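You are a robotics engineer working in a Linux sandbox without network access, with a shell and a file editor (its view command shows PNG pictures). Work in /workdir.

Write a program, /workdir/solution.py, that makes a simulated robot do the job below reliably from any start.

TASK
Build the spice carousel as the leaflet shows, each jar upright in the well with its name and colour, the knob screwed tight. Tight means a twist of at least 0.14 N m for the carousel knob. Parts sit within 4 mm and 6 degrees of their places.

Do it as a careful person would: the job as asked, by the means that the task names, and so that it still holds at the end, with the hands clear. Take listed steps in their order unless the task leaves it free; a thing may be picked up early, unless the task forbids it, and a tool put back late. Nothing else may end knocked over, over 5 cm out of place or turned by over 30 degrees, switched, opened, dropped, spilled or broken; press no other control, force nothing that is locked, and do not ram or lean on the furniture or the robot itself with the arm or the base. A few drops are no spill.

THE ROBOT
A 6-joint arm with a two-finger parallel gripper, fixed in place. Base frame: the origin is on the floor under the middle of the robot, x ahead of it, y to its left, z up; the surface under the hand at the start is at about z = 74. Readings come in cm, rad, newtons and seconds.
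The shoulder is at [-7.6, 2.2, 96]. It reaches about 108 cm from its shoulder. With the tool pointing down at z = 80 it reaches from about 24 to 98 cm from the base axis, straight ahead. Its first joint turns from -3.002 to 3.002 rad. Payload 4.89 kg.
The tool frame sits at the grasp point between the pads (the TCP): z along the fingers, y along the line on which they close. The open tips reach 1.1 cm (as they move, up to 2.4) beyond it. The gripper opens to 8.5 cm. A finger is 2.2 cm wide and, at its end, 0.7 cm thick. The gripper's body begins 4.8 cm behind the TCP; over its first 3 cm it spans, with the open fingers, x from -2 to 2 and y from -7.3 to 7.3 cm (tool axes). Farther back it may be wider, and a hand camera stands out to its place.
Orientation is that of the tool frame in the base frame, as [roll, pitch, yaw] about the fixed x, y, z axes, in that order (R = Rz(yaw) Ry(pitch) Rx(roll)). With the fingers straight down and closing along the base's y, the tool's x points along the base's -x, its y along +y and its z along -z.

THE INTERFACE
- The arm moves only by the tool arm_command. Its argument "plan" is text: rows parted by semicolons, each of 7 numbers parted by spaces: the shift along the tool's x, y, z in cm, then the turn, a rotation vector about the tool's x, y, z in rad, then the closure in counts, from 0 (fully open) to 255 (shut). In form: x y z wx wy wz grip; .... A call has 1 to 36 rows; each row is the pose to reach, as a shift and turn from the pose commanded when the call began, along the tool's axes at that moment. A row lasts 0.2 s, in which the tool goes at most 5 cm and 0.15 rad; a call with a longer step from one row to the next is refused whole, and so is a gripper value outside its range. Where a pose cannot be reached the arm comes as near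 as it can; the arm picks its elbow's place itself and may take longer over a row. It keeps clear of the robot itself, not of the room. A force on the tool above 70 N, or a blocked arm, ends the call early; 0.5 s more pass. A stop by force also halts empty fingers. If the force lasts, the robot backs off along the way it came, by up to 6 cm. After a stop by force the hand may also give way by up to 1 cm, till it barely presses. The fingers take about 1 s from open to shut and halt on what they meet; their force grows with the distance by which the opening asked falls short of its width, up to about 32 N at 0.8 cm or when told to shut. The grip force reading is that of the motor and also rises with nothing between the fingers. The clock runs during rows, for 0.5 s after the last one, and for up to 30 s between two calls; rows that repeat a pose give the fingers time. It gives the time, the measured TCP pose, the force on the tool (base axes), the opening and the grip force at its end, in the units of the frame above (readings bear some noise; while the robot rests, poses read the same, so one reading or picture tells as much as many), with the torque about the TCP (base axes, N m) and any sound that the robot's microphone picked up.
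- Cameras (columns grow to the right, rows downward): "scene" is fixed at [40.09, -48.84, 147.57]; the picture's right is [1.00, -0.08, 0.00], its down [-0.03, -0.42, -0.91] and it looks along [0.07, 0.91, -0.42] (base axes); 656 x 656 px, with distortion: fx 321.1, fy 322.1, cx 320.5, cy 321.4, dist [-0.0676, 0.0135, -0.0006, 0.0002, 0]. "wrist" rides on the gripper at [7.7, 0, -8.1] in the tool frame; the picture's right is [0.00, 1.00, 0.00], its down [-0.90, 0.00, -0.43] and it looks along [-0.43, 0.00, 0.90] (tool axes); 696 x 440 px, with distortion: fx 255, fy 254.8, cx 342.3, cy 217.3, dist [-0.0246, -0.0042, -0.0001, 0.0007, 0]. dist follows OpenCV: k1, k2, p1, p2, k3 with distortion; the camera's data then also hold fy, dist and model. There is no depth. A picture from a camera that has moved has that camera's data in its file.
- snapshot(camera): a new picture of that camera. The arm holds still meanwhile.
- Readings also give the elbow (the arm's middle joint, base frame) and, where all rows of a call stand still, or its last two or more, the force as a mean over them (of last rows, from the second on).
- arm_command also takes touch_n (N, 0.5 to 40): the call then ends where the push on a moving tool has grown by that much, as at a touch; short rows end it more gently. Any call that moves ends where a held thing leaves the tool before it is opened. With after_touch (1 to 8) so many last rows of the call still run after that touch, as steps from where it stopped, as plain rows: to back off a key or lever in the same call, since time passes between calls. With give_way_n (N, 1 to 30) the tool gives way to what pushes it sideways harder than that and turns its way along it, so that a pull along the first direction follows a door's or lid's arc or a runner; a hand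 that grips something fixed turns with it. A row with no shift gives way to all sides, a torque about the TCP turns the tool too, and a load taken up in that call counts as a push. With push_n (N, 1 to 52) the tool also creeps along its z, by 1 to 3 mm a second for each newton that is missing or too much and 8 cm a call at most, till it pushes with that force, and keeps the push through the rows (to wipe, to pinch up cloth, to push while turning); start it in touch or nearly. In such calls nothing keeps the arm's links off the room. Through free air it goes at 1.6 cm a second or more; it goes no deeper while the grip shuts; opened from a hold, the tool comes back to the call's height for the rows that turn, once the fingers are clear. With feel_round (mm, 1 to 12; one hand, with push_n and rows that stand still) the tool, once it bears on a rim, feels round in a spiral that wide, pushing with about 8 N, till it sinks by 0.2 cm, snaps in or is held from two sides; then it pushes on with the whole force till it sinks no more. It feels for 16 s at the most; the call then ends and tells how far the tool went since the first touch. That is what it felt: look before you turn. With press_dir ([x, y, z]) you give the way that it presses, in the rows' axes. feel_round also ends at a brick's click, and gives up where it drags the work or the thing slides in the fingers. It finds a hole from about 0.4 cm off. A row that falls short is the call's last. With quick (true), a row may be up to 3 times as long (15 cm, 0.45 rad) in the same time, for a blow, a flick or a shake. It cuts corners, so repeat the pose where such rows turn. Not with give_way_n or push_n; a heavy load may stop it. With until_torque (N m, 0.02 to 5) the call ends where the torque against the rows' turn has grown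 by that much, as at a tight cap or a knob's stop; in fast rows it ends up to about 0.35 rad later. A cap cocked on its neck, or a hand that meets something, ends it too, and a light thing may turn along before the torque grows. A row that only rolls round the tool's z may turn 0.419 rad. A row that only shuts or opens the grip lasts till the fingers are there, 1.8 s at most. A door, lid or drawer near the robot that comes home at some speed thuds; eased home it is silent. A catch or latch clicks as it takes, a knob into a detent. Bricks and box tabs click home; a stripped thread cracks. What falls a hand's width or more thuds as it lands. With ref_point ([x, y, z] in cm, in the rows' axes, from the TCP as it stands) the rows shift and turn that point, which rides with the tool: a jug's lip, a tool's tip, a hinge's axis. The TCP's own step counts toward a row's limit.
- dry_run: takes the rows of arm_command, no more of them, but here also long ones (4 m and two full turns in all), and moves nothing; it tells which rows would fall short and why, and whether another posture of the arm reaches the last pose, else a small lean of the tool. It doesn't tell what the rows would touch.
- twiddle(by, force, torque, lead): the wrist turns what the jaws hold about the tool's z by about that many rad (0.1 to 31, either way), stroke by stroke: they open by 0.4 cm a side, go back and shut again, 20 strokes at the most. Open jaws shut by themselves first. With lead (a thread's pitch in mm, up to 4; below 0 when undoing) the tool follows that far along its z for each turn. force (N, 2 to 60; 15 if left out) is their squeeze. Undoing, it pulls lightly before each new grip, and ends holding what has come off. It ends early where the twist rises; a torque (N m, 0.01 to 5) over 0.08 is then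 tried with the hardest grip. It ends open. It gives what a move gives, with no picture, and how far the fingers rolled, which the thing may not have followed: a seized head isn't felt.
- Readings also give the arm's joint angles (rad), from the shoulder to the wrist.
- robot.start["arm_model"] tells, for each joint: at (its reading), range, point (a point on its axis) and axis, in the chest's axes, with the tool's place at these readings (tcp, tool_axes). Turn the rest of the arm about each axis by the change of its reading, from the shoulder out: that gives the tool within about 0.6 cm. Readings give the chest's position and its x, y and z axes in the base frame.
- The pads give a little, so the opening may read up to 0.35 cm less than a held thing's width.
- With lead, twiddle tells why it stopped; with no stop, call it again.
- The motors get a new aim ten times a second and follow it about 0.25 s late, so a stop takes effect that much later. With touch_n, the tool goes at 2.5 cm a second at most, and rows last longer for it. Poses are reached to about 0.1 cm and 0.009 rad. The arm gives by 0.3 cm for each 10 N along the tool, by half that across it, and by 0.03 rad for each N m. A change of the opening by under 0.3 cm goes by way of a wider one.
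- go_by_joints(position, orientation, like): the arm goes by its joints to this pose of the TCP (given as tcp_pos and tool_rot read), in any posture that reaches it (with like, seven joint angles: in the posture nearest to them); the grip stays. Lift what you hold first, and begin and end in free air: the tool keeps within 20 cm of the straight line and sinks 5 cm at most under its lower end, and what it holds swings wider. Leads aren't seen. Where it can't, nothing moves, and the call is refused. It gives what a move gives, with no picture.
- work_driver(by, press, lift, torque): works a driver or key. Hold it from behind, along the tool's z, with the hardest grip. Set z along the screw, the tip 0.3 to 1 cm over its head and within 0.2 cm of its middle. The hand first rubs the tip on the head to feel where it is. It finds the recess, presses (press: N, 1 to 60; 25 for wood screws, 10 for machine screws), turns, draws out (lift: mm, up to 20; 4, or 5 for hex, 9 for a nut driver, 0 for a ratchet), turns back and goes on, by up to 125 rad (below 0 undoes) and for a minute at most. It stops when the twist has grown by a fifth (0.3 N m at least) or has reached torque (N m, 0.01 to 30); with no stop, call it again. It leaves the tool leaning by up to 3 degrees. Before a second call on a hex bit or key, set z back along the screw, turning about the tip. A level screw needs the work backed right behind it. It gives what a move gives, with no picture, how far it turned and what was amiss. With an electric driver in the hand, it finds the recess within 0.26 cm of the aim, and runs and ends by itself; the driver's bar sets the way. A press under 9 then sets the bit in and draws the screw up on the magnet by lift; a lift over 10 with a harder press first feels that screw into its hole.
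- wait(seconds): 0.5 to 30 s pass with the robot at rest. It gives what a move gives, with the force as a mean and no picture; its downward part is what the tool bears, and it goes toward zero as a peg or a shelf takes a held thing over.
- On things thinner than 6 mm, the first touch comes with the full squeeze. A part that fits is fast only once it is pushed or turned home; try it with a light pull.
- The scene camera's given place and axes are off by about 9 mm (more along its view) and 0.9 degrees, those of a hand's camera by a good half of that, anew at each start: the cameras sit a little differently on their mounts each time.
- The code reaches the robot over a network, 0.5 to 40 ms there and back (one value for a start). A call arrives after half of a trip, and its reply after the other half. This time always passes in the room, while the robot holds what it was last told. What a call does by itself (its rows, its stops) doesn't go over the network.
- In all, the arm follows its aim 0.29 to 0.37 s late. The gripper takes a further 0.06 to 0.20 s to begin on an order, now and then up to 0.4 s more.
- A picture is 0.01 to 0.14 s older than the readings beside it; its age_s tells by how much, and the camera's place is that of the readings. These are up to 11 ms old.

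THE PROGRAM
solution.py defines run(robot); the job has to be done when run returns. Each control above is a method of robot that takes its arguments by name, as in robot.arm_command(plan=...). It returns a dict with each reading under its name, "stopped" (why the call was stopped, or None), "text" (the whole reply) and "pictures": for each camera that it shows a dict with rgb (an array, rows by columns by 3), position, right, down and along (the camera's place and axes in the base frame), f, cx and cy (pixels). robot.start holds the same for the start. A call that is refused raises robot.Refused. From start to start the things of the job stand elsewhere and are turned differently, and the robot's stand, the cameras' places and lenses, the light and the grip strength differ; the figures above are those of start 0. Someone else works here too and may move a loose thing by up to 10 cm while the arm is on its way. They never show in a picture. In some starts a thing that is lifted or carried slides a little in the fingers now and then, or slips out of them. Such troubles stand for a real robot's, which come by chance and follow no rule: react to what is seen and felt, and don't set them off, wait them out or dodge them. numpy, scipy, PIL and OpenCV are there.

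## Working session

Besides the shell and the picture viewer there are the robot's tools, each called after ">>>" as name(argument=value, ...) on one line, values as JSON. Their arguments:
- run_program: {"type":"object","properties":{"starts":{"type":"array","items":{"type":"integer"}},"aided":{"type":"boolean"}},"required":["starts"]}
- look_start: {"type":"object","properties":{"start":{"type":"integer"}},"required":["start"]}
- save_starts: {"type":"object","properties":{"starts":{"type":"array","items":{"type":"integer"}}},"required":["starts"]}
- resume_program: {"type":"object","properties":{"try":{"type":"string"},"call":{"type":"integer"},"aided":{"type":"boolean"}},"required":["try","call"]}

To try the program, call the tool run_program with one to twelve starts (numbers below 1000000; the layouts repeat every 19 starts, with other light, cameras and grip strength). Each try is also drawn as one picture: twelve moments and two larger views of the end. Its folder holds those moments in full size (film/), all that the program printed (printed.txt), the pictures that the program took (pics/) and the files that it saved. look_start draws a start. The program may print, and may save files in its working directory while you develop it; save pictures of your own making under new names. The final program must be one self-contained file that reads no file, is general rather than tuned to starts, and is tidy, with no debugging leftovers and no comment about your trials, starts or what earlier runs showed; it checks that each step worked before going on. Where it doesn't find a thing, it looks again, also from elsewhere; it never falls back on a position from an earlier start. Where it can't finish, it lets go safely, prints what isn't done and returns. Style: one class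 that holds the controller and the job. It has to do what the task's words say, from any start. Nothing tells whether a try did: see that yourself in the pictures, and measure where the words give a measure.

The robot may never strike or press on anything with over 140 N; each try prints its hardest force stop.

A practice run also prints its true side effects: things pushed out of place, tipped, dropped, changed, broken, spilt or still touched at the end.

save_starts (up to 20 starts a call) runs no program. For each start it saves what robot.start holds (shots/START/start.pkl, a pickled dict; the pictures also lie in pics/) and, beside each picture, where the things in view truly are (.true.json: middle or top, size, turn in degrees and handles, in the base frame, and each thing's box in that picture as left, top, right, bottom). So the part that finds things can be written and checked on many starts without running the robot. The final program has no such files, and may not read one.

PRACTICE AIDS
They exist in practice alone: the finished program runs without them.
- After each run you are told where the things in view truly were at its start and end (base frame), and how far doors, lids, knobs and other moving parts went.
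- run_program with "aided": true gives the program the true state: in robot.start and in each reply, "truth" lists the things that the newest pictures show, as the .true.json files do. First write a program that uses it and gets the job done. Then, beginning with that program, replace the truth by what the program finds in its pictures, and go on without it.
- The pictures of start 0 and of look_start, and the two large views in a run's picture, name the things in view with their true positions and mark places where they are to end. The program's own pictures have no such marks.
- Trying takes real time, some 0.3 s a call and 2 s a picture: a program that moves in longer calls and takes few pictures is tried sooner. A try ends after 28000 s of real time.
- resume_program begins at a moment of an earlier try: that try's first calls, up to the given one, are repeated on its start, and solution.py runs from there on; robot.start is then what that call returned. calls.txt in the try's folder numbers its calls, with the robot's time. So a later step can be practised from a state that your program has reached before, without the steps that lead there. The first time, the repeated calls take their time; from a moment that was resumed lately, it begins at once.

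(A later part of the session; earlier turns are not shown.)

View /workdir/pics/sc0.png

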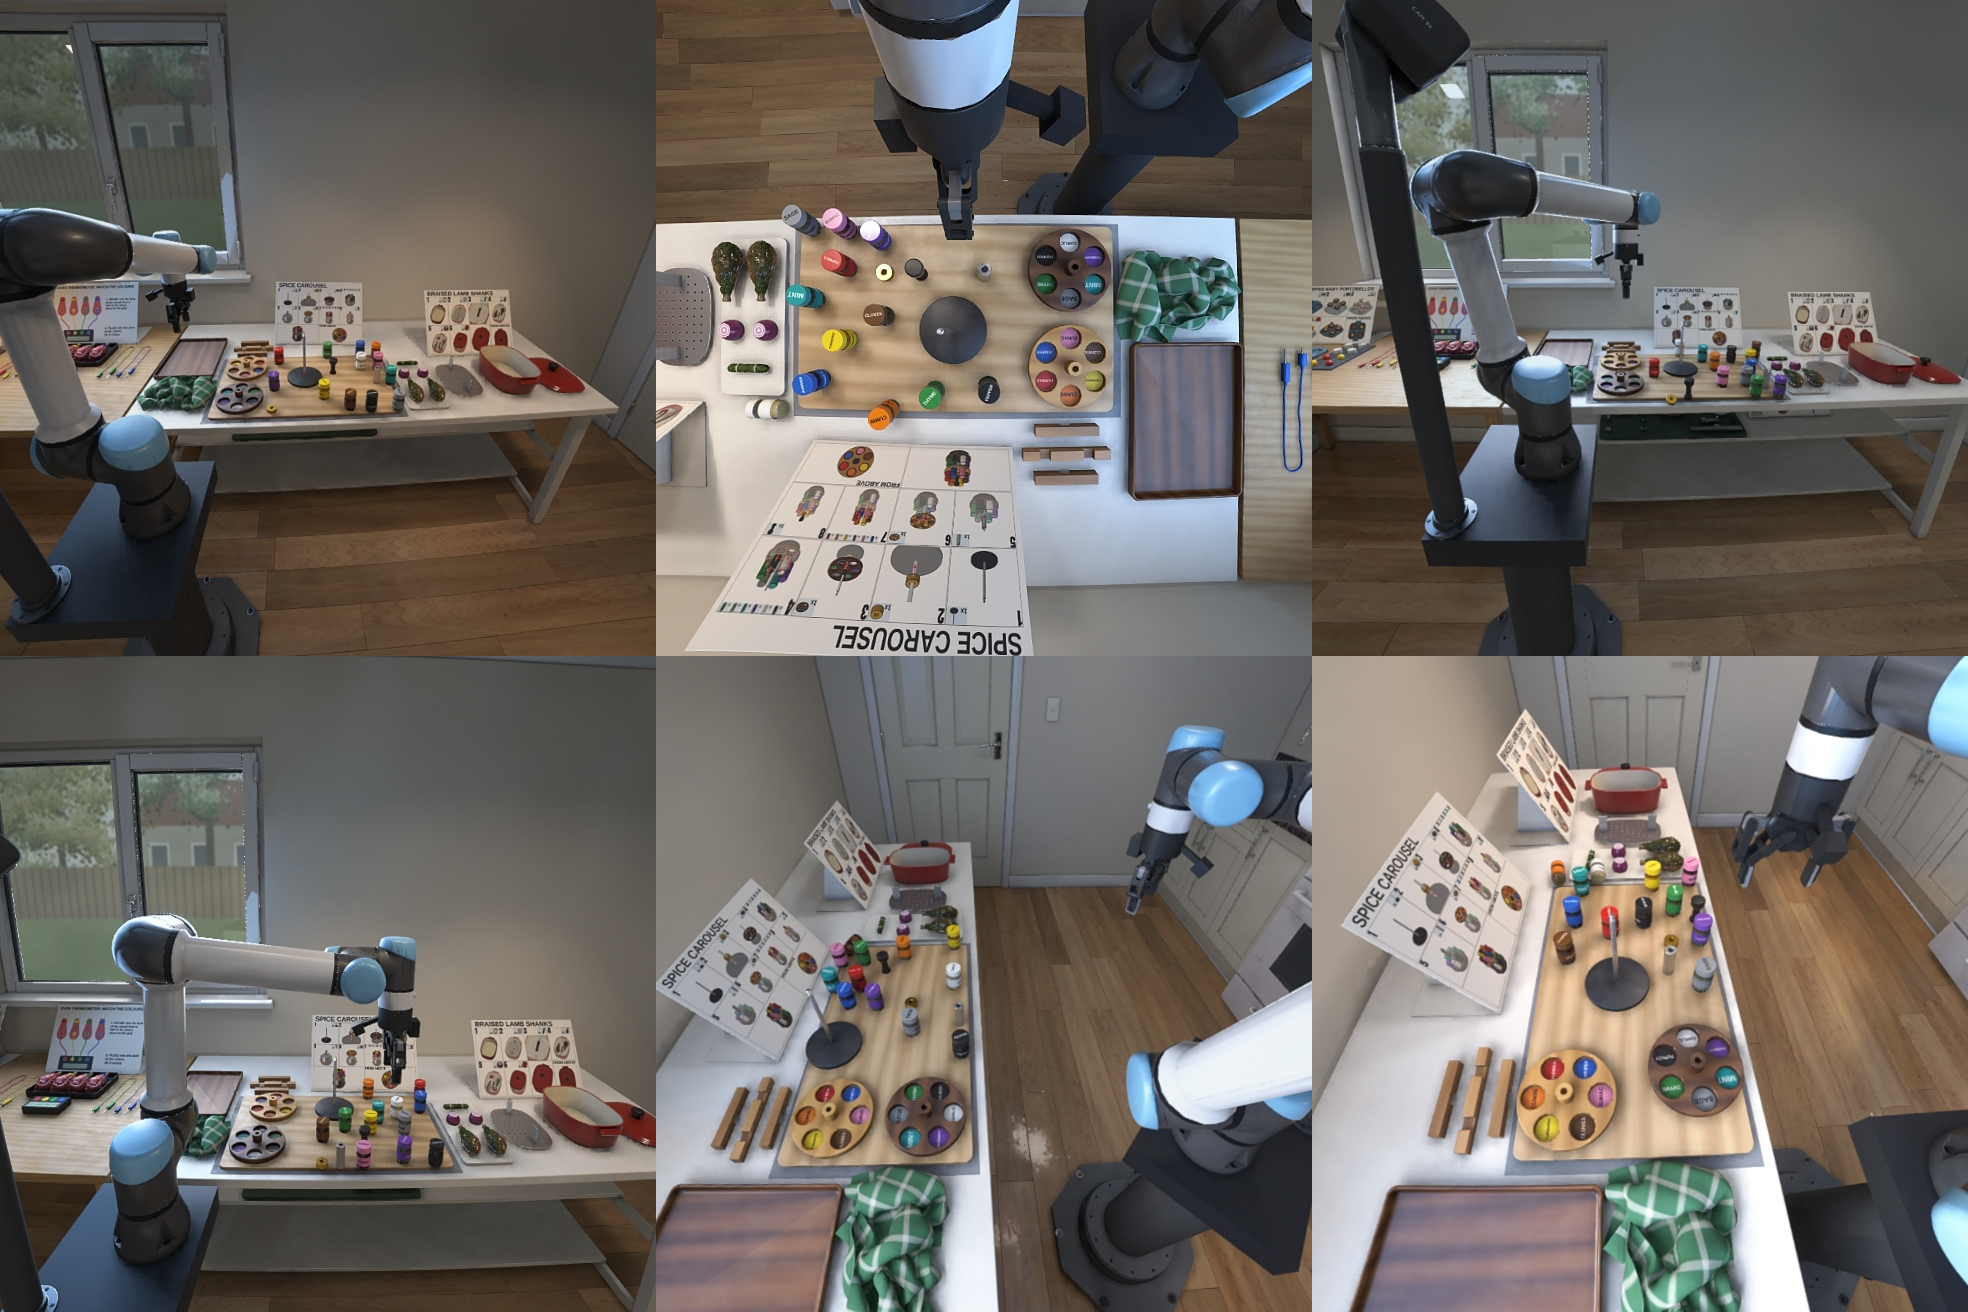

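View /workdir/pics/sc6.png

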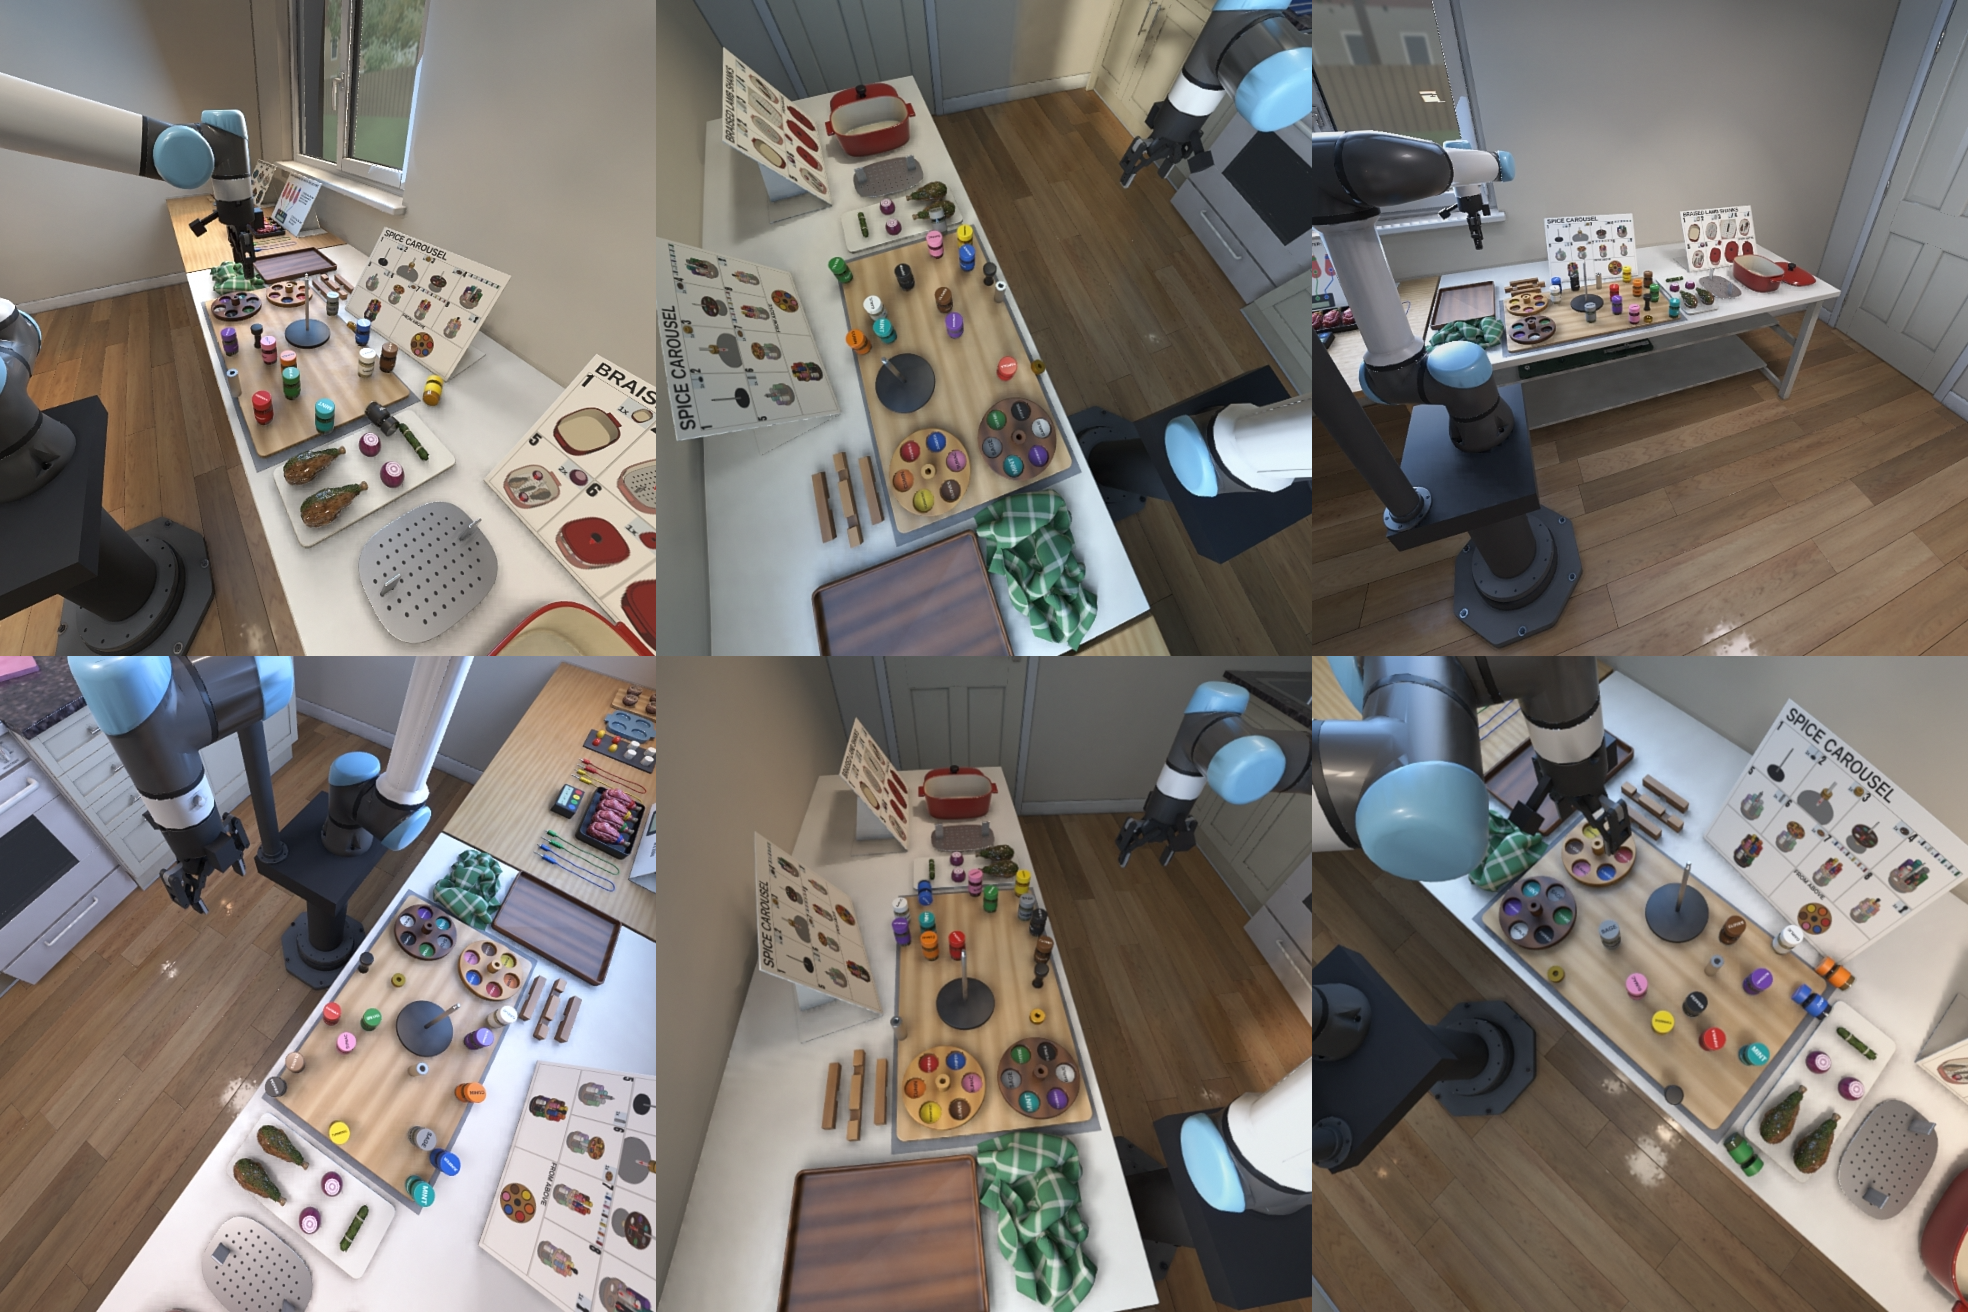

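View /workdir/pics/sc12.png

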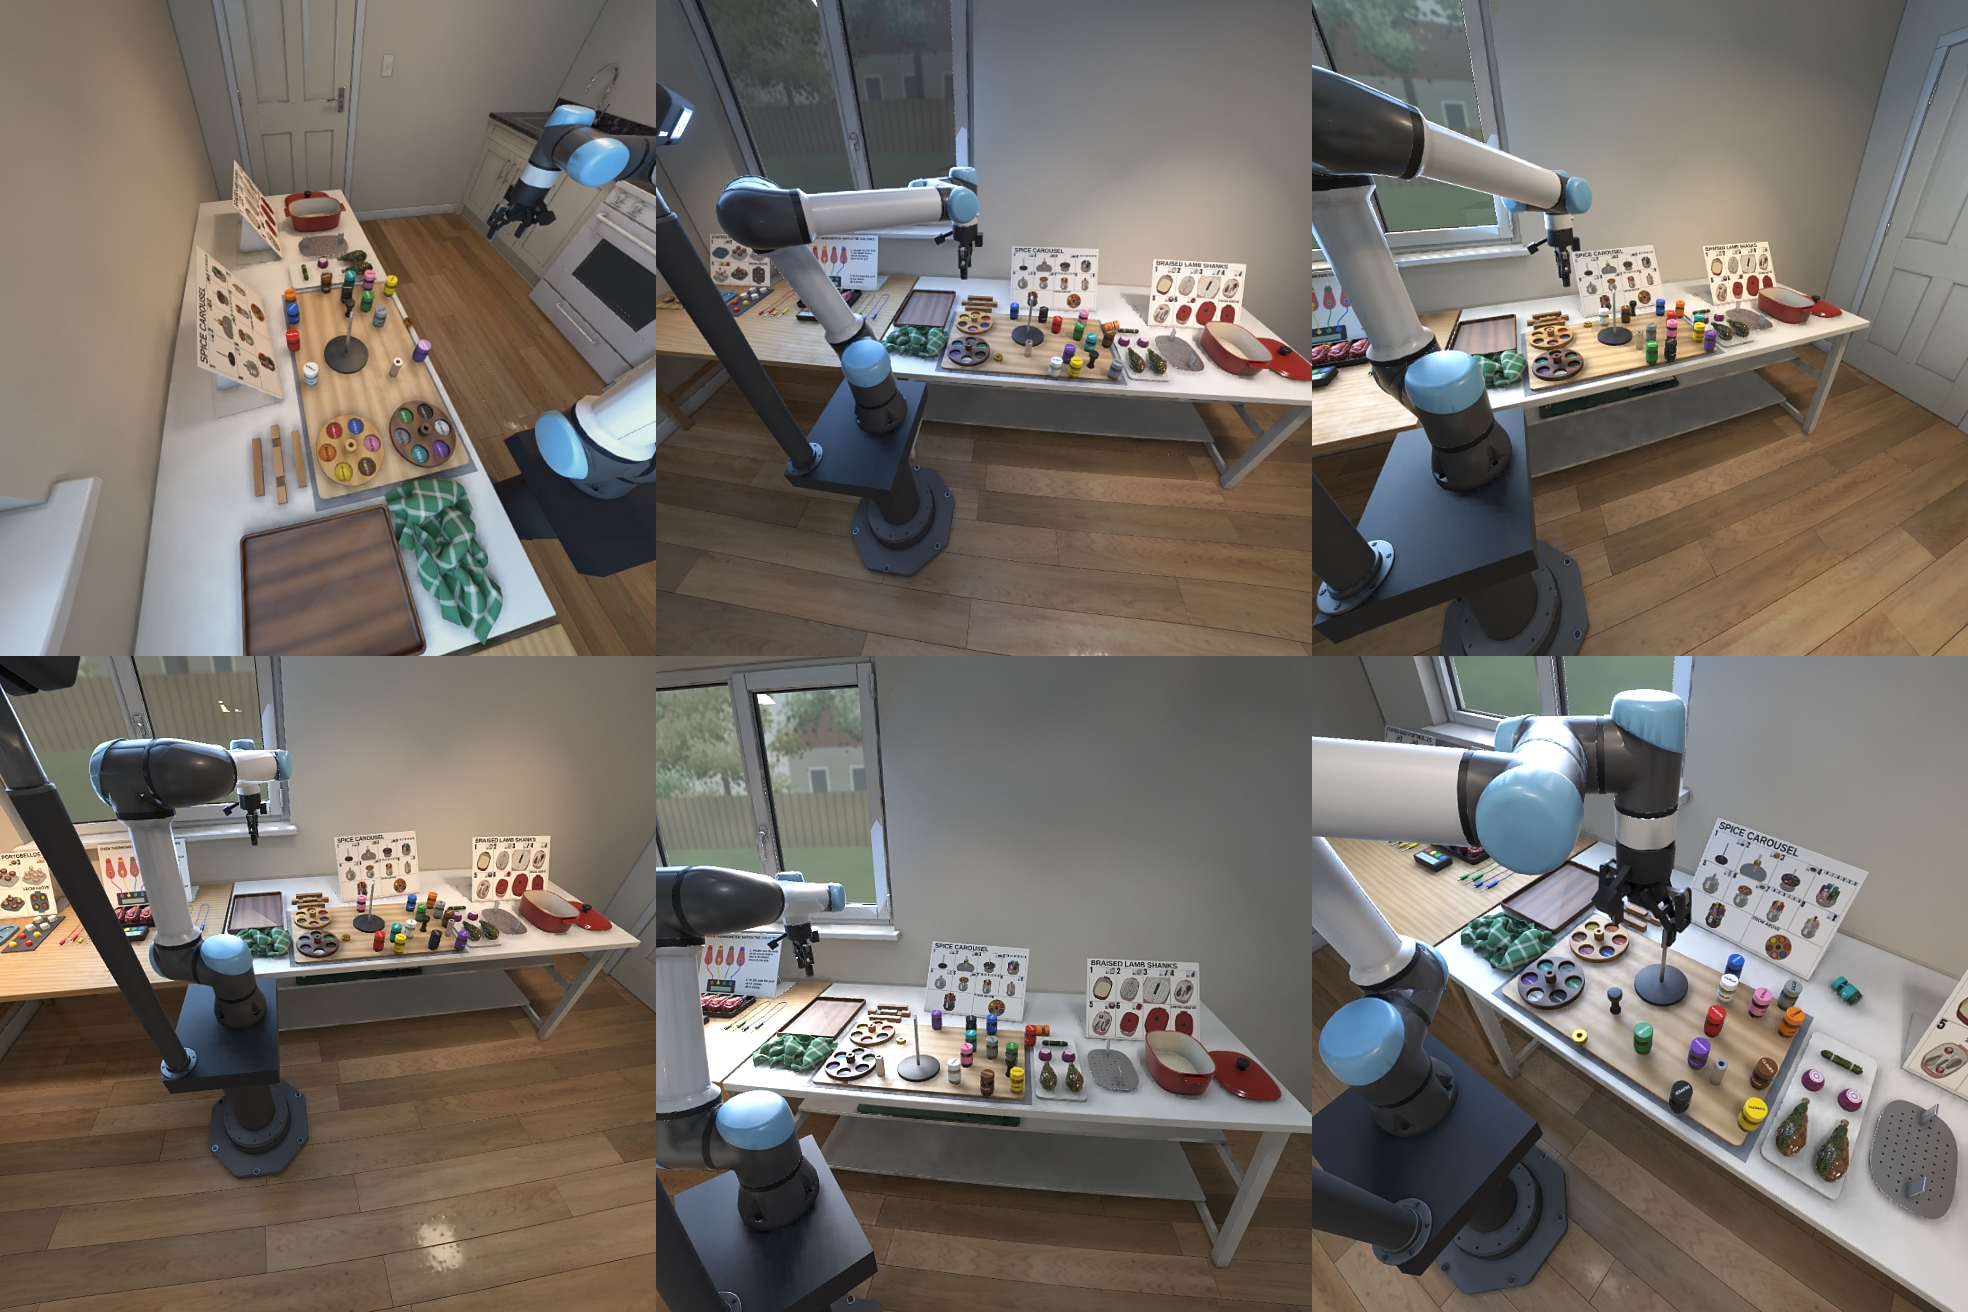

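```bash
cd /workdir; cat > solution.py <<'E'
import numpy as np, pickle, time, os, sys
from scipy.spatial.transform import Rotation as Rot
def down(yaw, tilt=0.0):
    # yaw: heading of the tool's -x ; tilt: lean of z towards that heading
    return Rot.from_euler('z',yaw).as_matrix() @ Rot.from_euler('y',-tilt).as_matrix() @ np.diag([-1.,1,-1])
class C:
    def __init__(s,r):
        s.r=r; s.st=r.start; s.g=0; s.log=[]
    def pose(s): return np.array(s.st['tcp_pos']), Rot.from_euler('xyz',s.st['tool_rot']).as_matrix()
    def go(s,p,R,**k):
        p0,R0=s.pose(); d=R0.T@(np.array(p)-p0); w=Rot.from_matrix(R0.T@R).as_rotvec()
        n=int(max(np.linalg.norm(d)/4,np.linalg.norm(w)/0.13))+1
        rows=[' '.join(f'{v:.4f}' for v in np.r_[d,w]*i/n)+f' {s.g}' for i in range(1,n+1)]
        t=time.time()
        s.st=s.r.arm_command(plan=';'.join(rows),**k)
        p1,R1=s.pose()
        print('go',p,'err',np.round(p1-p,2),np.round(Rot.from_matrix(R1.T@R).as_rotvec(),4),s.st['stopped'],list(s.st['pictures']),round(time.time()-t,2))
    def snap(s):
        t=time.time()
        r=s.r.snapshot(camera='wrist'); s.log.append((dict(s.st),r)); print('snap',round(time.time()-t,2)); return r
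def run(robot):
    print(os.getcwd(),sys.version,os.cpu_count())
    c=C(robot)
    c.go([20,50,112],down(0)); print(c.st['text']); r=c.snap(); print(r['text'],r.keys())
    c.go([50,66,106],down(np.pi/2,0.9)); c.snap()
    c.go([42,76,103],down(np.pi/2,0.9)); c.snap()
    c.go([58,76,103],down(np.pi/2,0.9)); c.snap()
    c.go([50,66,106],down(np.pi/2,0.));c.snap()
    c.go([46,62,115],down(np.pi/2,0));c.snap()
    c.go([66,50,95],down(np.pi/2,0));c.snap()
    c.go([66,70,92],down(np.pi/2,0));c.snap()
    c.go([56,66,90],down(np.pi/2,0));c.snap()
    c.go([56,66,104],down(np.pi/2,0))
    c.go([18,52,104],down(np.pi/2,0));c.snap()
    c.go([18,50,88],down(np.pi/2,0));c.snap()
    c.go([18,69,88],down(np.pi/2,0));c.snap()
    c.go([29,44,86],down(np.pi/2,0));c.snap()
    c.go([29,44,104],down(np.pi/2,0))
    c.go([41,57,99],down(np.pi/2,0));c.snap()
    c.go([41,57,110],down(0,0));c.snap()
    c.go([41,50,110],down(-np.pi/2,0));c.snap()
    pickle.dump(c.log,open('log.pkl','wb'))
E
```

```text
(no output)
```

>>> run_program(starts=[0], aided=true)

```text
start 0: the program ran to its end; ended at 39 s after 34 calls; force stops 0; side effects: none; picture: runs/003_start0/film.png
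truly, at the start (base frame, cm): carousel foot middle [41.0, 57.0, 85.3], turned 0.0 degrees; brass bearing middle [29.4, 38.1, 76.0], turned 119.0 degrees; spacer tube middle [68.6, 52.4, 78.8], turned 137.0 degrees; thyme jar middle [51.2, 72.1, 78.9], turned -23.0 degrees; sage jar middle [72.6, 36.7, 78.9], turned -86.0 degrees; mint jar middle [73.9, 51.8, 78.9], turned -173.0 degrees; rosemary jar middle [29.6, 49.9, 78.9], turned -93.0 degrees; garlic jar middle [64.1, 62.3, 78.9], turned 29.0 degrees; pepper jar middle [63.2, 36.6, 78.9], turned 5.0 degrees; walnut tier middle [17.5, 44.8, 77.4], turned 0.0 degrees; paprika jar middle [30.5, 68.2, 78.9], turned 16.0 degrees; cumin jar middle [72.3, 70.9, 78.9], turned -70.0 degrees; turmeric jar middle [47.7, 44.1, 78.9], turned -60.0 degrees; cloves jar middle [56.1, 37.9, 78.9], turned -143.0 degrees; sumac jar middle [71.2, 62.3, 78.9], turned -165.0 degrees; juniper jar middle [65.6, 72.5, 78.9], turned 158.0 degrees
truly, at the end (base frame, cm): carousel foot middle [41.0, 57.0, 85.3], turned 0.0 degrees; brass bearing middle [29.4, 38.1, 76.0], turned 119.0 degrees; spacer tube middle [68.6, 52.4, 78.8], turned 137.0 degrees; thyme jar middle [51.2, 72.1, 78.9], turned -23.0 degrees; sage jar middle [72.6, 36.7, 78.9], turned -86.0 degrees; mint jar middle [73.9, 51.8, 78.9], turned -173.0 degrees; rosemary jar middle [29.6, 49.9, 78.9], turned -93.0 degrees; garlic jar middle [64.1, 62.3, 78.9], turned 29.0 degrees; pepper jar middle [63.2, 36.6, 78.9], turned 5.0 degrees; walnut tier middle [17.5, 44.8, 77.4], turned 0.0 degrees; paprika jar middle [30.5, 68.2, 78.9], turned 16.0 degrees; cumin jar middle [72.3, 70.9, 78.9], turned -70.0 degrees; turmeric jar middle [47.7, 44.1, 78.9], turned -60.0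 degrees; cloves jar middle [56.1, 37.9, 78.9], turned -143.0 degrees; sumac jar middle [71.2, 62.3, 78.9], turned -165.0 degrees; juniper jar middle [65.6, 72.5, 78.9], turned 158.0 degrees
/workdir/runs/003_start0 3.13.15 (main, Aug  5 2026, 12:25:43) [GCC 15.3.0] 2
go [20, 50, 112] err [ 0.03 -0.1  -0.06] [-0.0004 -0.002  -0.0004] None [] 0.73
time_s: 1.9
tcp_pos: [20.03, 49.9, 111.94]
tool_rot: [3.142, -0.002, -3.142]
contact_force: [0.3, 0.8, -0.2]
moment: [-0.01, 0.01, -0.03]
grip_width: 8.53
gripper_force: 0.0
joint angles: [1.035, 0.023, 0.0, 1.607, 1.63, 1.569, 1.035]
elbow: [6.01, 1.07, 138.65]
joints allow a turn about the tool's z of: [1.92, -4.014]
chest position: [0.01, 0.01, 96.0]
chest axes: [[1.0, -0.0001, 0.0], [0.0001, 1.0, 0.0], [0.0, 0.0, 1.0]]
snap 0.82
taken dict_keys(['stopped', 'text', 'taken', 'truth', 'pictures'])
go [50, 66, 106] err [-0.16  0.1   0.1 ] [-0.0032 -0.001   0.0011] None [] 1.12
snap 1.05
go [42, 76, 103] err [-0.07 -0.13  0.14] [-0.0038 -0.001  -0.0001] None [] 0.55
snap 0.57
go [58, 76, 103] err [ 0.31  0.31 -0.24] [ 0.007  -0.001   0.0011] None [] 0.66
snap 0.56
go [50, 66, 106] err [-0.3  -0.28  0.12] [-0.0036  0.01    0.0018] None [] 0.68
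snap 1.16
go [46, 62, 115] err [0.15 0.16 0.07] [ 0.0036 -0.003   0.0018] None [] 0.46
snap 0.58
go [66, 50, 95] err [ 0.03 -0.16 -0.04] [ 0.0016 -0.005  -0.0072] None [] 0.84
snap 0.7
go [66, 70, 92] err [-0.02 -2.62  0.38] [-0.0046  0.002   0.0018] None [] 0.73
snap 0.9
go [56, 66, 90] err [ 0.1  -0.13  0.12] [-0.0016  0.      0.0018] None [] 0.57
snap 0.6
go [56, 66, 104] err [-0.27 -0.09 -0.08] [-0.0016  0.      0.0018] None [] 0.54
go [18, 52, 104] err [0.04 0.13 0.13] [ 0.0016  0.004  -0.0002] None [] 0.98
snap 1.02
go [18, 50, 88] err [-0.08  0.13  0.06] [ 0.0056  0.002  -0.0002] None [] 0.64
snap 0.63
go [18, 69, 88] err [ 0.1   0.03 -0.1 ] [-0.0036 -0.01   -0.0002] None [] 0.63
snap 0.66
go [29, 44, 86] err [-0.13 -0.21 -0.22] [ 0.0016  0.003  -0.0072] None [] 0.82
snap 0.94
go [29, 44, 104] err [-0.1  -0.25  0.1 ] [-0.0046  0.005   0.0018] None [] 0.6
go [41, 57, 99] err [ 0.08  0.21 -0.18] [ 0.0036 -0.002   0.0018] None [] 0.56
snap 0.68
go [41, 57, 110] err [-0.02  0.15 -0.02] [-0.0004  0.003   0.0016] None [] 1.35
snap 0.94
go [41, 50, 110] err [0.04 0.   0.03] [ 0.0004  0.     -0.0018] None [] 1.13
snap 0.96
```

```bash
cd /workdir; ls runs/003_start0 runs/003_start0/pics; head -c 1500 runs/003_start0/calls.txt; cat > mos.py <<'E'
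import sys,cv2,numpy as np
def mosaic(ims,cols,out,scale=1):
    ims=[cv2.resize(i,None,fx=scale,fy=scale,interpolation=cv2.INTER_CUBIC if scale>1 else cv2.INTER_AREA) for i in ims]
    H=max(i.shape[0] for i in ims);W=max(i.shape[1] for i in ims)
    ims=[np.pad(i,((0,H-i.shape[0]),(0,W-i.shape[1]),(0,0))) for i in ims]
    while len(ims)%cols: ims.append(ims[0]*0)
    cv2.imwrite(out,np.vstack([np.hstack(ims[k:k+cols]) for k in range(0,len(ims),cols)]))
if __name__=='__main__':
    ims=[]
    for f in sys.argv[4:]:
        i=cv2.imread(f); cv2.putText(i,f.split('/')[-1][:-4],(2,12),0,0.45,(0,255,255),1); ims.append(i)
    mosaic(ims,int(sys.argv[2]),sys.argv[1],float(sys.argv[3]))
E
F=(runs/003_start0/pics/*wrist.png); echo ${F[@]}
```

```text
runs/003_start0:
calls.txt
film
film.png
log.pkl
pics
printed.txt
solution.py

runs/003_start0/pics:
000_scene.json
000_scene.png
000_wrist.json
000_wrist.png
002_wrist.json
002_wrist.png
005_wrist.json
005_wrist.png
007_wrist.json
007_wrist.png
009_wrist.json
009_wrist.png
012_wrist.json
012_wrist.png
014_wrist.json
014_wrist.png
016_wrist.json
016_wrist.png
019_wrist.json
019_wrist.png
021_wrist.json
021_wrist.png
025_wrist.json
025_wrist.png
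027_wrist.json
027_wrist.png
029_wrist.json
029_wrist.png
032_wrist.json
032_wrist.png
035_wrist.json
035_wrist.png
038_wrist.json
038_wrist.png
040_wrist.json
040_wrist.png
1 1.9 s arm_command
2 1.9 s snapshot
3 5.5 s arm_command
4 5.5 s snapshot
5 7.2 s arm_command
6 7.2 s snapshot
7 8.9 s arm_command
8 8.9 s snapshot
9 11.1 s arm_command
10 11.1 s snapshot
11 12.4 s arm_command
12 12.4 s snapshot
13 14.8 s arm_command
14 14.8 s snapshot
15 16.8 s arm_command
16 16.9 s snapshot
17 18.4 s arm_command
18 18.4 s snapshot
19 19.9 s arm_command
20 22.8 s arm_command
21 22.9 s snapshot
22 24.6 s arm_command
23 24.6 s snapshot
24 26.3 s arm_command
25 26.4 s snapshot
26 28.5 s arm_command
27 28.5 s snapshot
28 30.2 s arm_command
29 31.9 s arm_command
30 31.9 s snapshot
31 35.3 s arm_command
32 35.3 s snapshot
33 38.6 s arm_command
34 38.6 s snapshot
runs/003_start0/pics/000_wrist.png runs/003_start0/pics/002_wrist.png runs/003_start0/pics/005_wrist.png runs/003_start0/pics/007_wrist.png runs/003_start0/pics/009_wrist.png runs/003_start0/pics/012_wrist.png runs/003_start0/pics/014_wrist.png runs/003_start0/pics/016_wrist.png runs/003_start0/pics/019_wrist.png runs/003_start0/pics/021_wrist.png runs/003_start0/pics/025_wrist.png runs/003_start0/pics/027_wrist.png runs/003_start0/pics/029_wrist.png runs/003_start0/pics/032_wrist.png runs/003_start0/pics/035_wrist.png runs/003_start0/pics/038_wrist.png runs/003_start0/pics/040_wrist.png
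```

```bash
cd /workdir; P=runs/003_start0/pics; python3 mos.py pics/a.png 1 2 $P/007_wrist.png $P/009_wrist.png; python3 mos.py pics/b.png 3 1 $P/0{14,16,19,21,25,27,29,32,35}_wrist.png
```

```text
(no output)
```

View /workdir/pics/a.png

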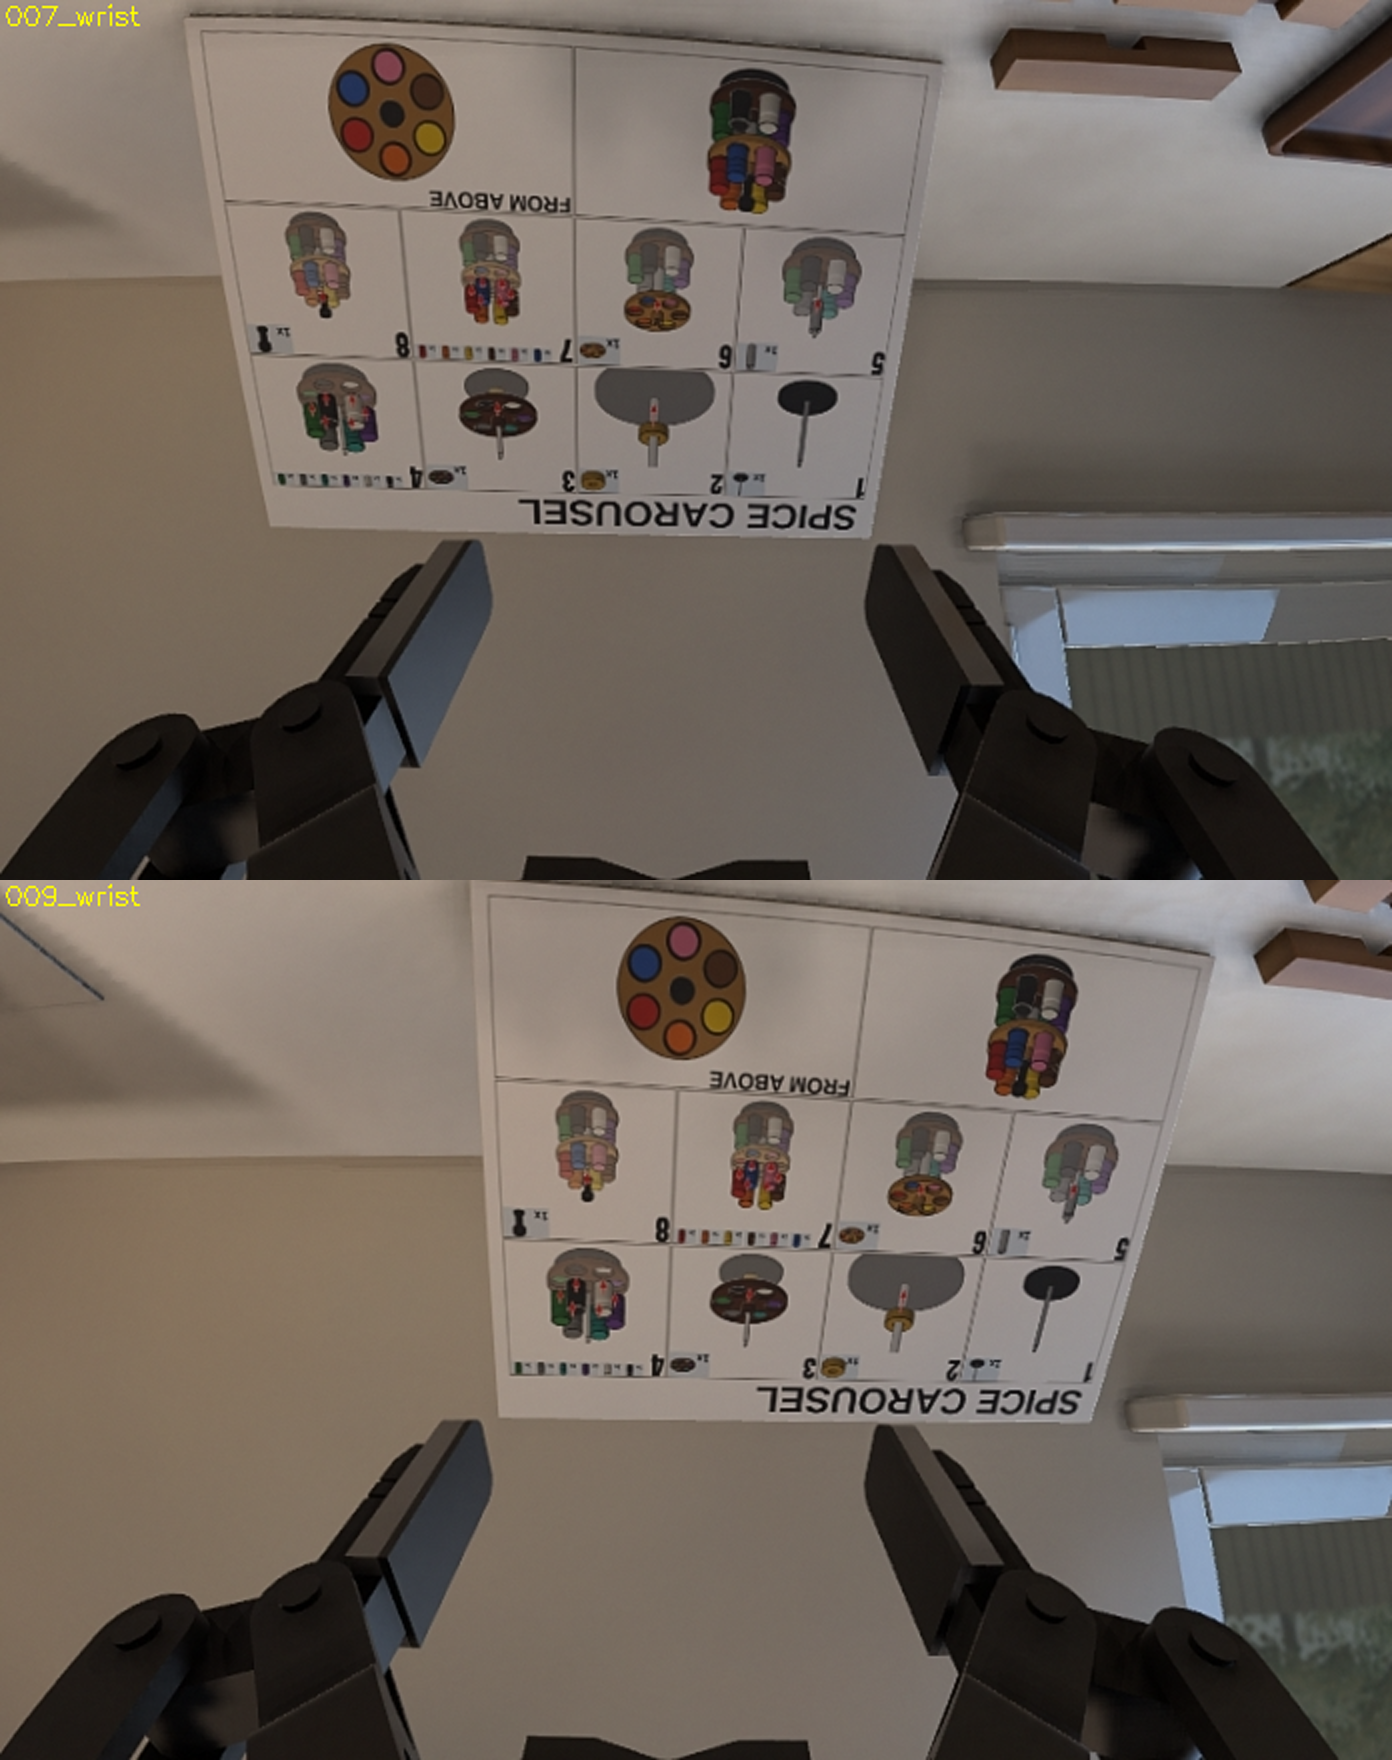

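View /workdir/pics/b.png

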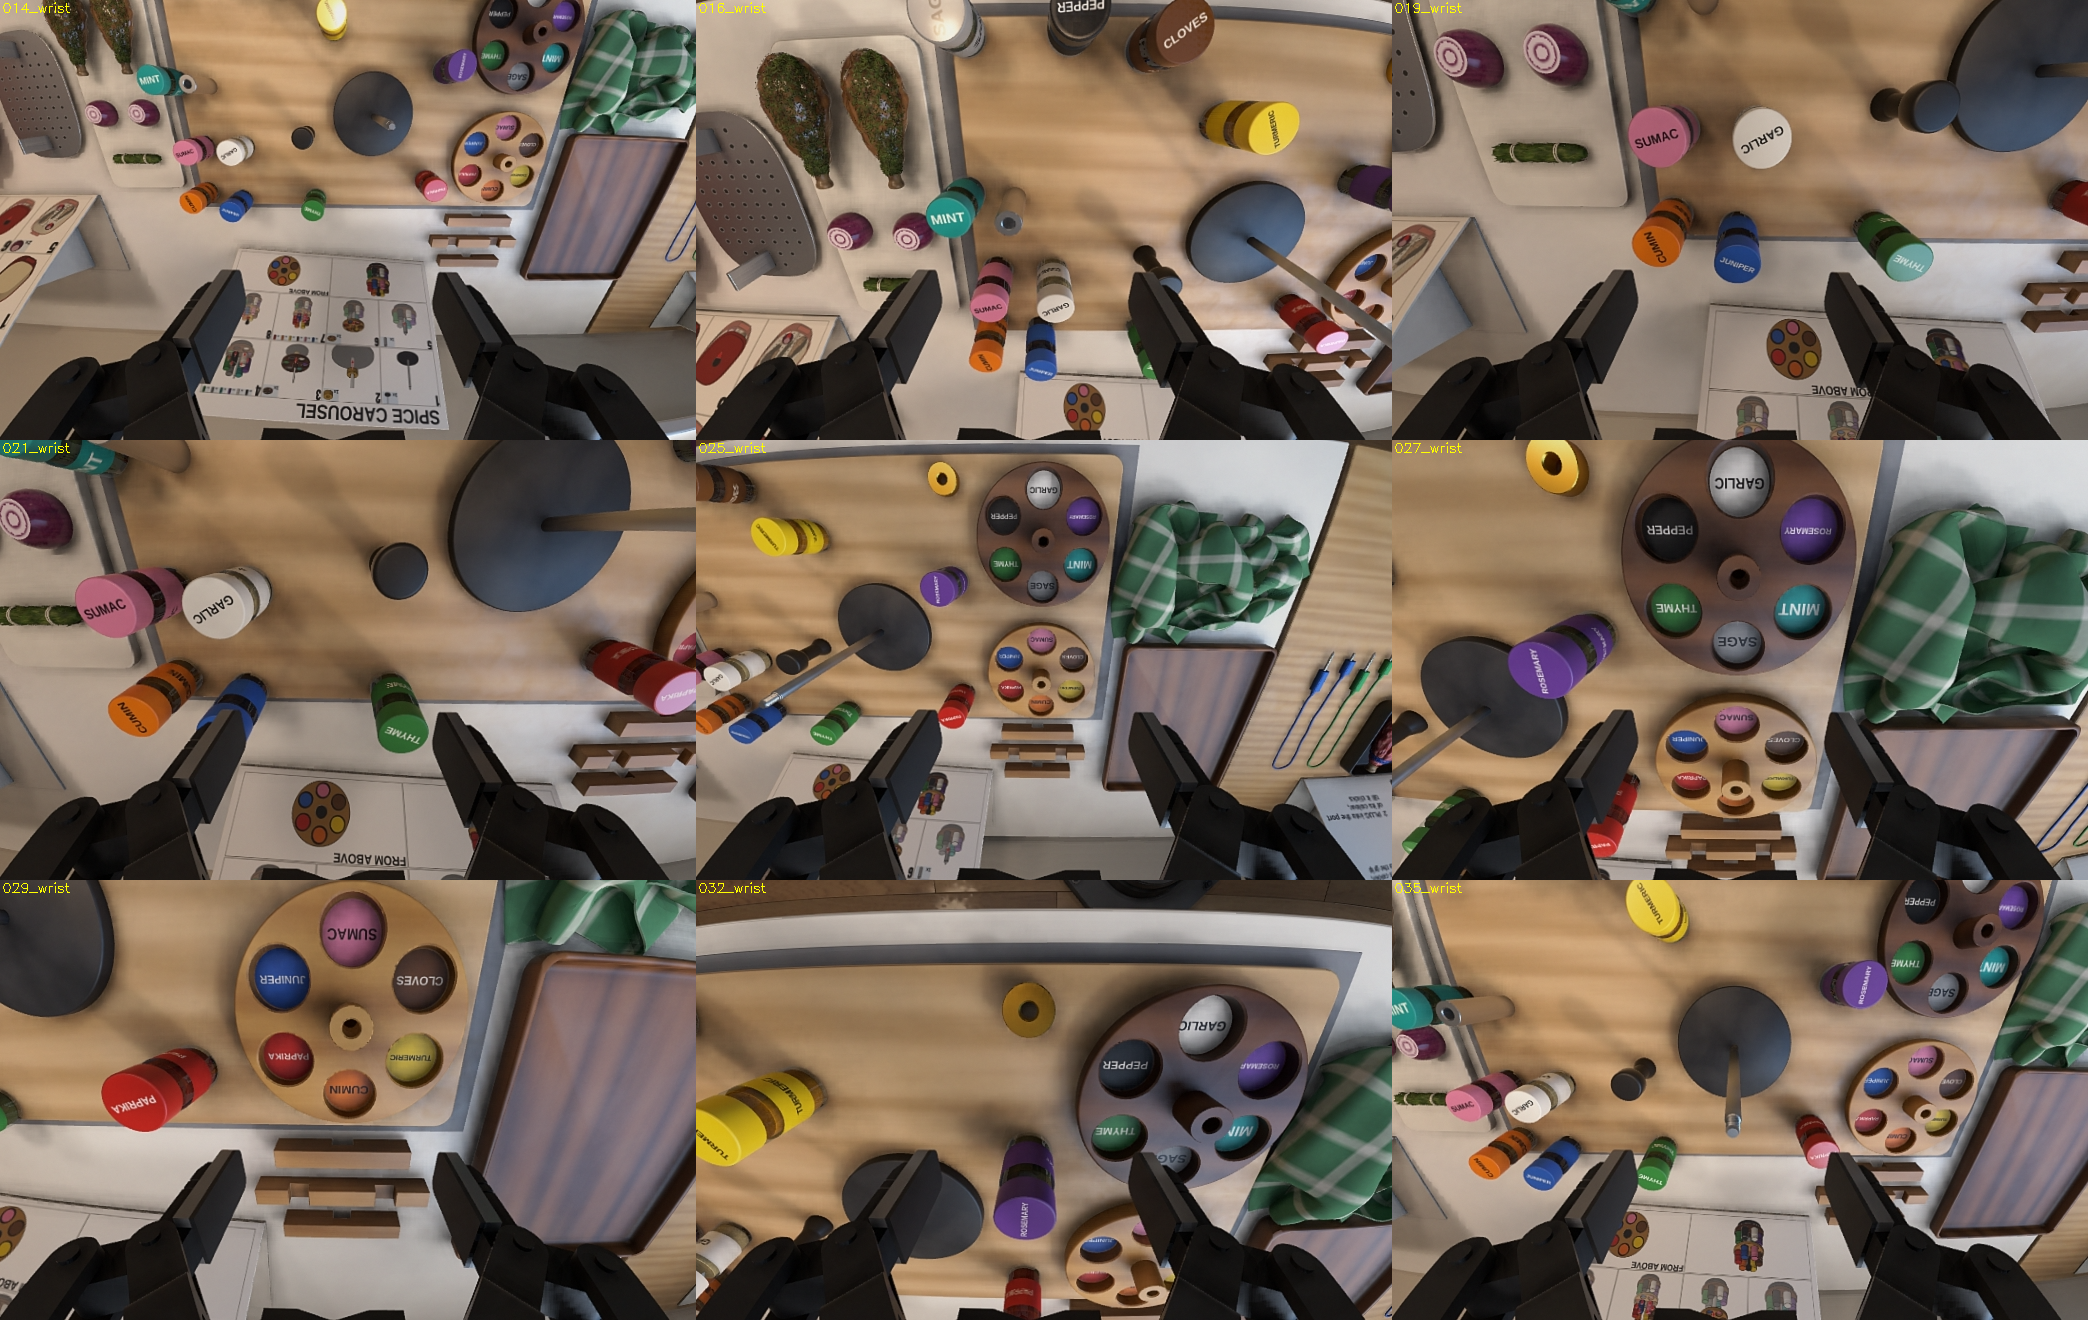

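```bash
cd /workdir; python3 - <<'E'
s=open('solution.py').read()
s=s[:s.index('def run(robot)')]
open('base.py','w').write(s)
s+='''
def run(robot):
    c=C(robot)
    def sc():
        r=robot.snapshot(camera='scene'); c.log.append((dict(c.st),r)); print(c.st['grip_width'],c.st['joint angles'])
    c.go([40,35,108],down(np.pi/2))
    c.go([40,45,112],down(np.pi/2,np.pi/2)); c.snap()
    # fingers along +y, tool y vertical
    R=np.array([[-1,0,0],[0,0,1],[0,1,0.]])
    c.go([40,58,112],R); sc()
    c.go([40,50,112],R); sc()
    c.g=135; c.go([40,50,112],R); c.go([40,50,112],R);sc()
    c.go([47,58,112],R); sc()
    c.go([35,61,112],R); sc()
    R=down(np.pi/2,np.pi/2)
    for g in (0,70,135,180,255):
        c.g=g; c.go([40,53,115],R); c.go([40,53,115],R); sc(); c.snap()
    c.go([40,60,110],R); sc()
    c.go([40,58,110],np.array([[-1,0,0],[0,0,1],[0,1,0.]]))
    c.go([40,58,106],np.array([[0,1,0],[0,0,1],[1,0,0.]])@Rot.from_euler('z',0.3).as_matrix());sc()
    pickle.dump(c.log,open('log.pkl','wb'))
'''
open('solution.py','w').write(s)
E
```

```text
(no output)
```

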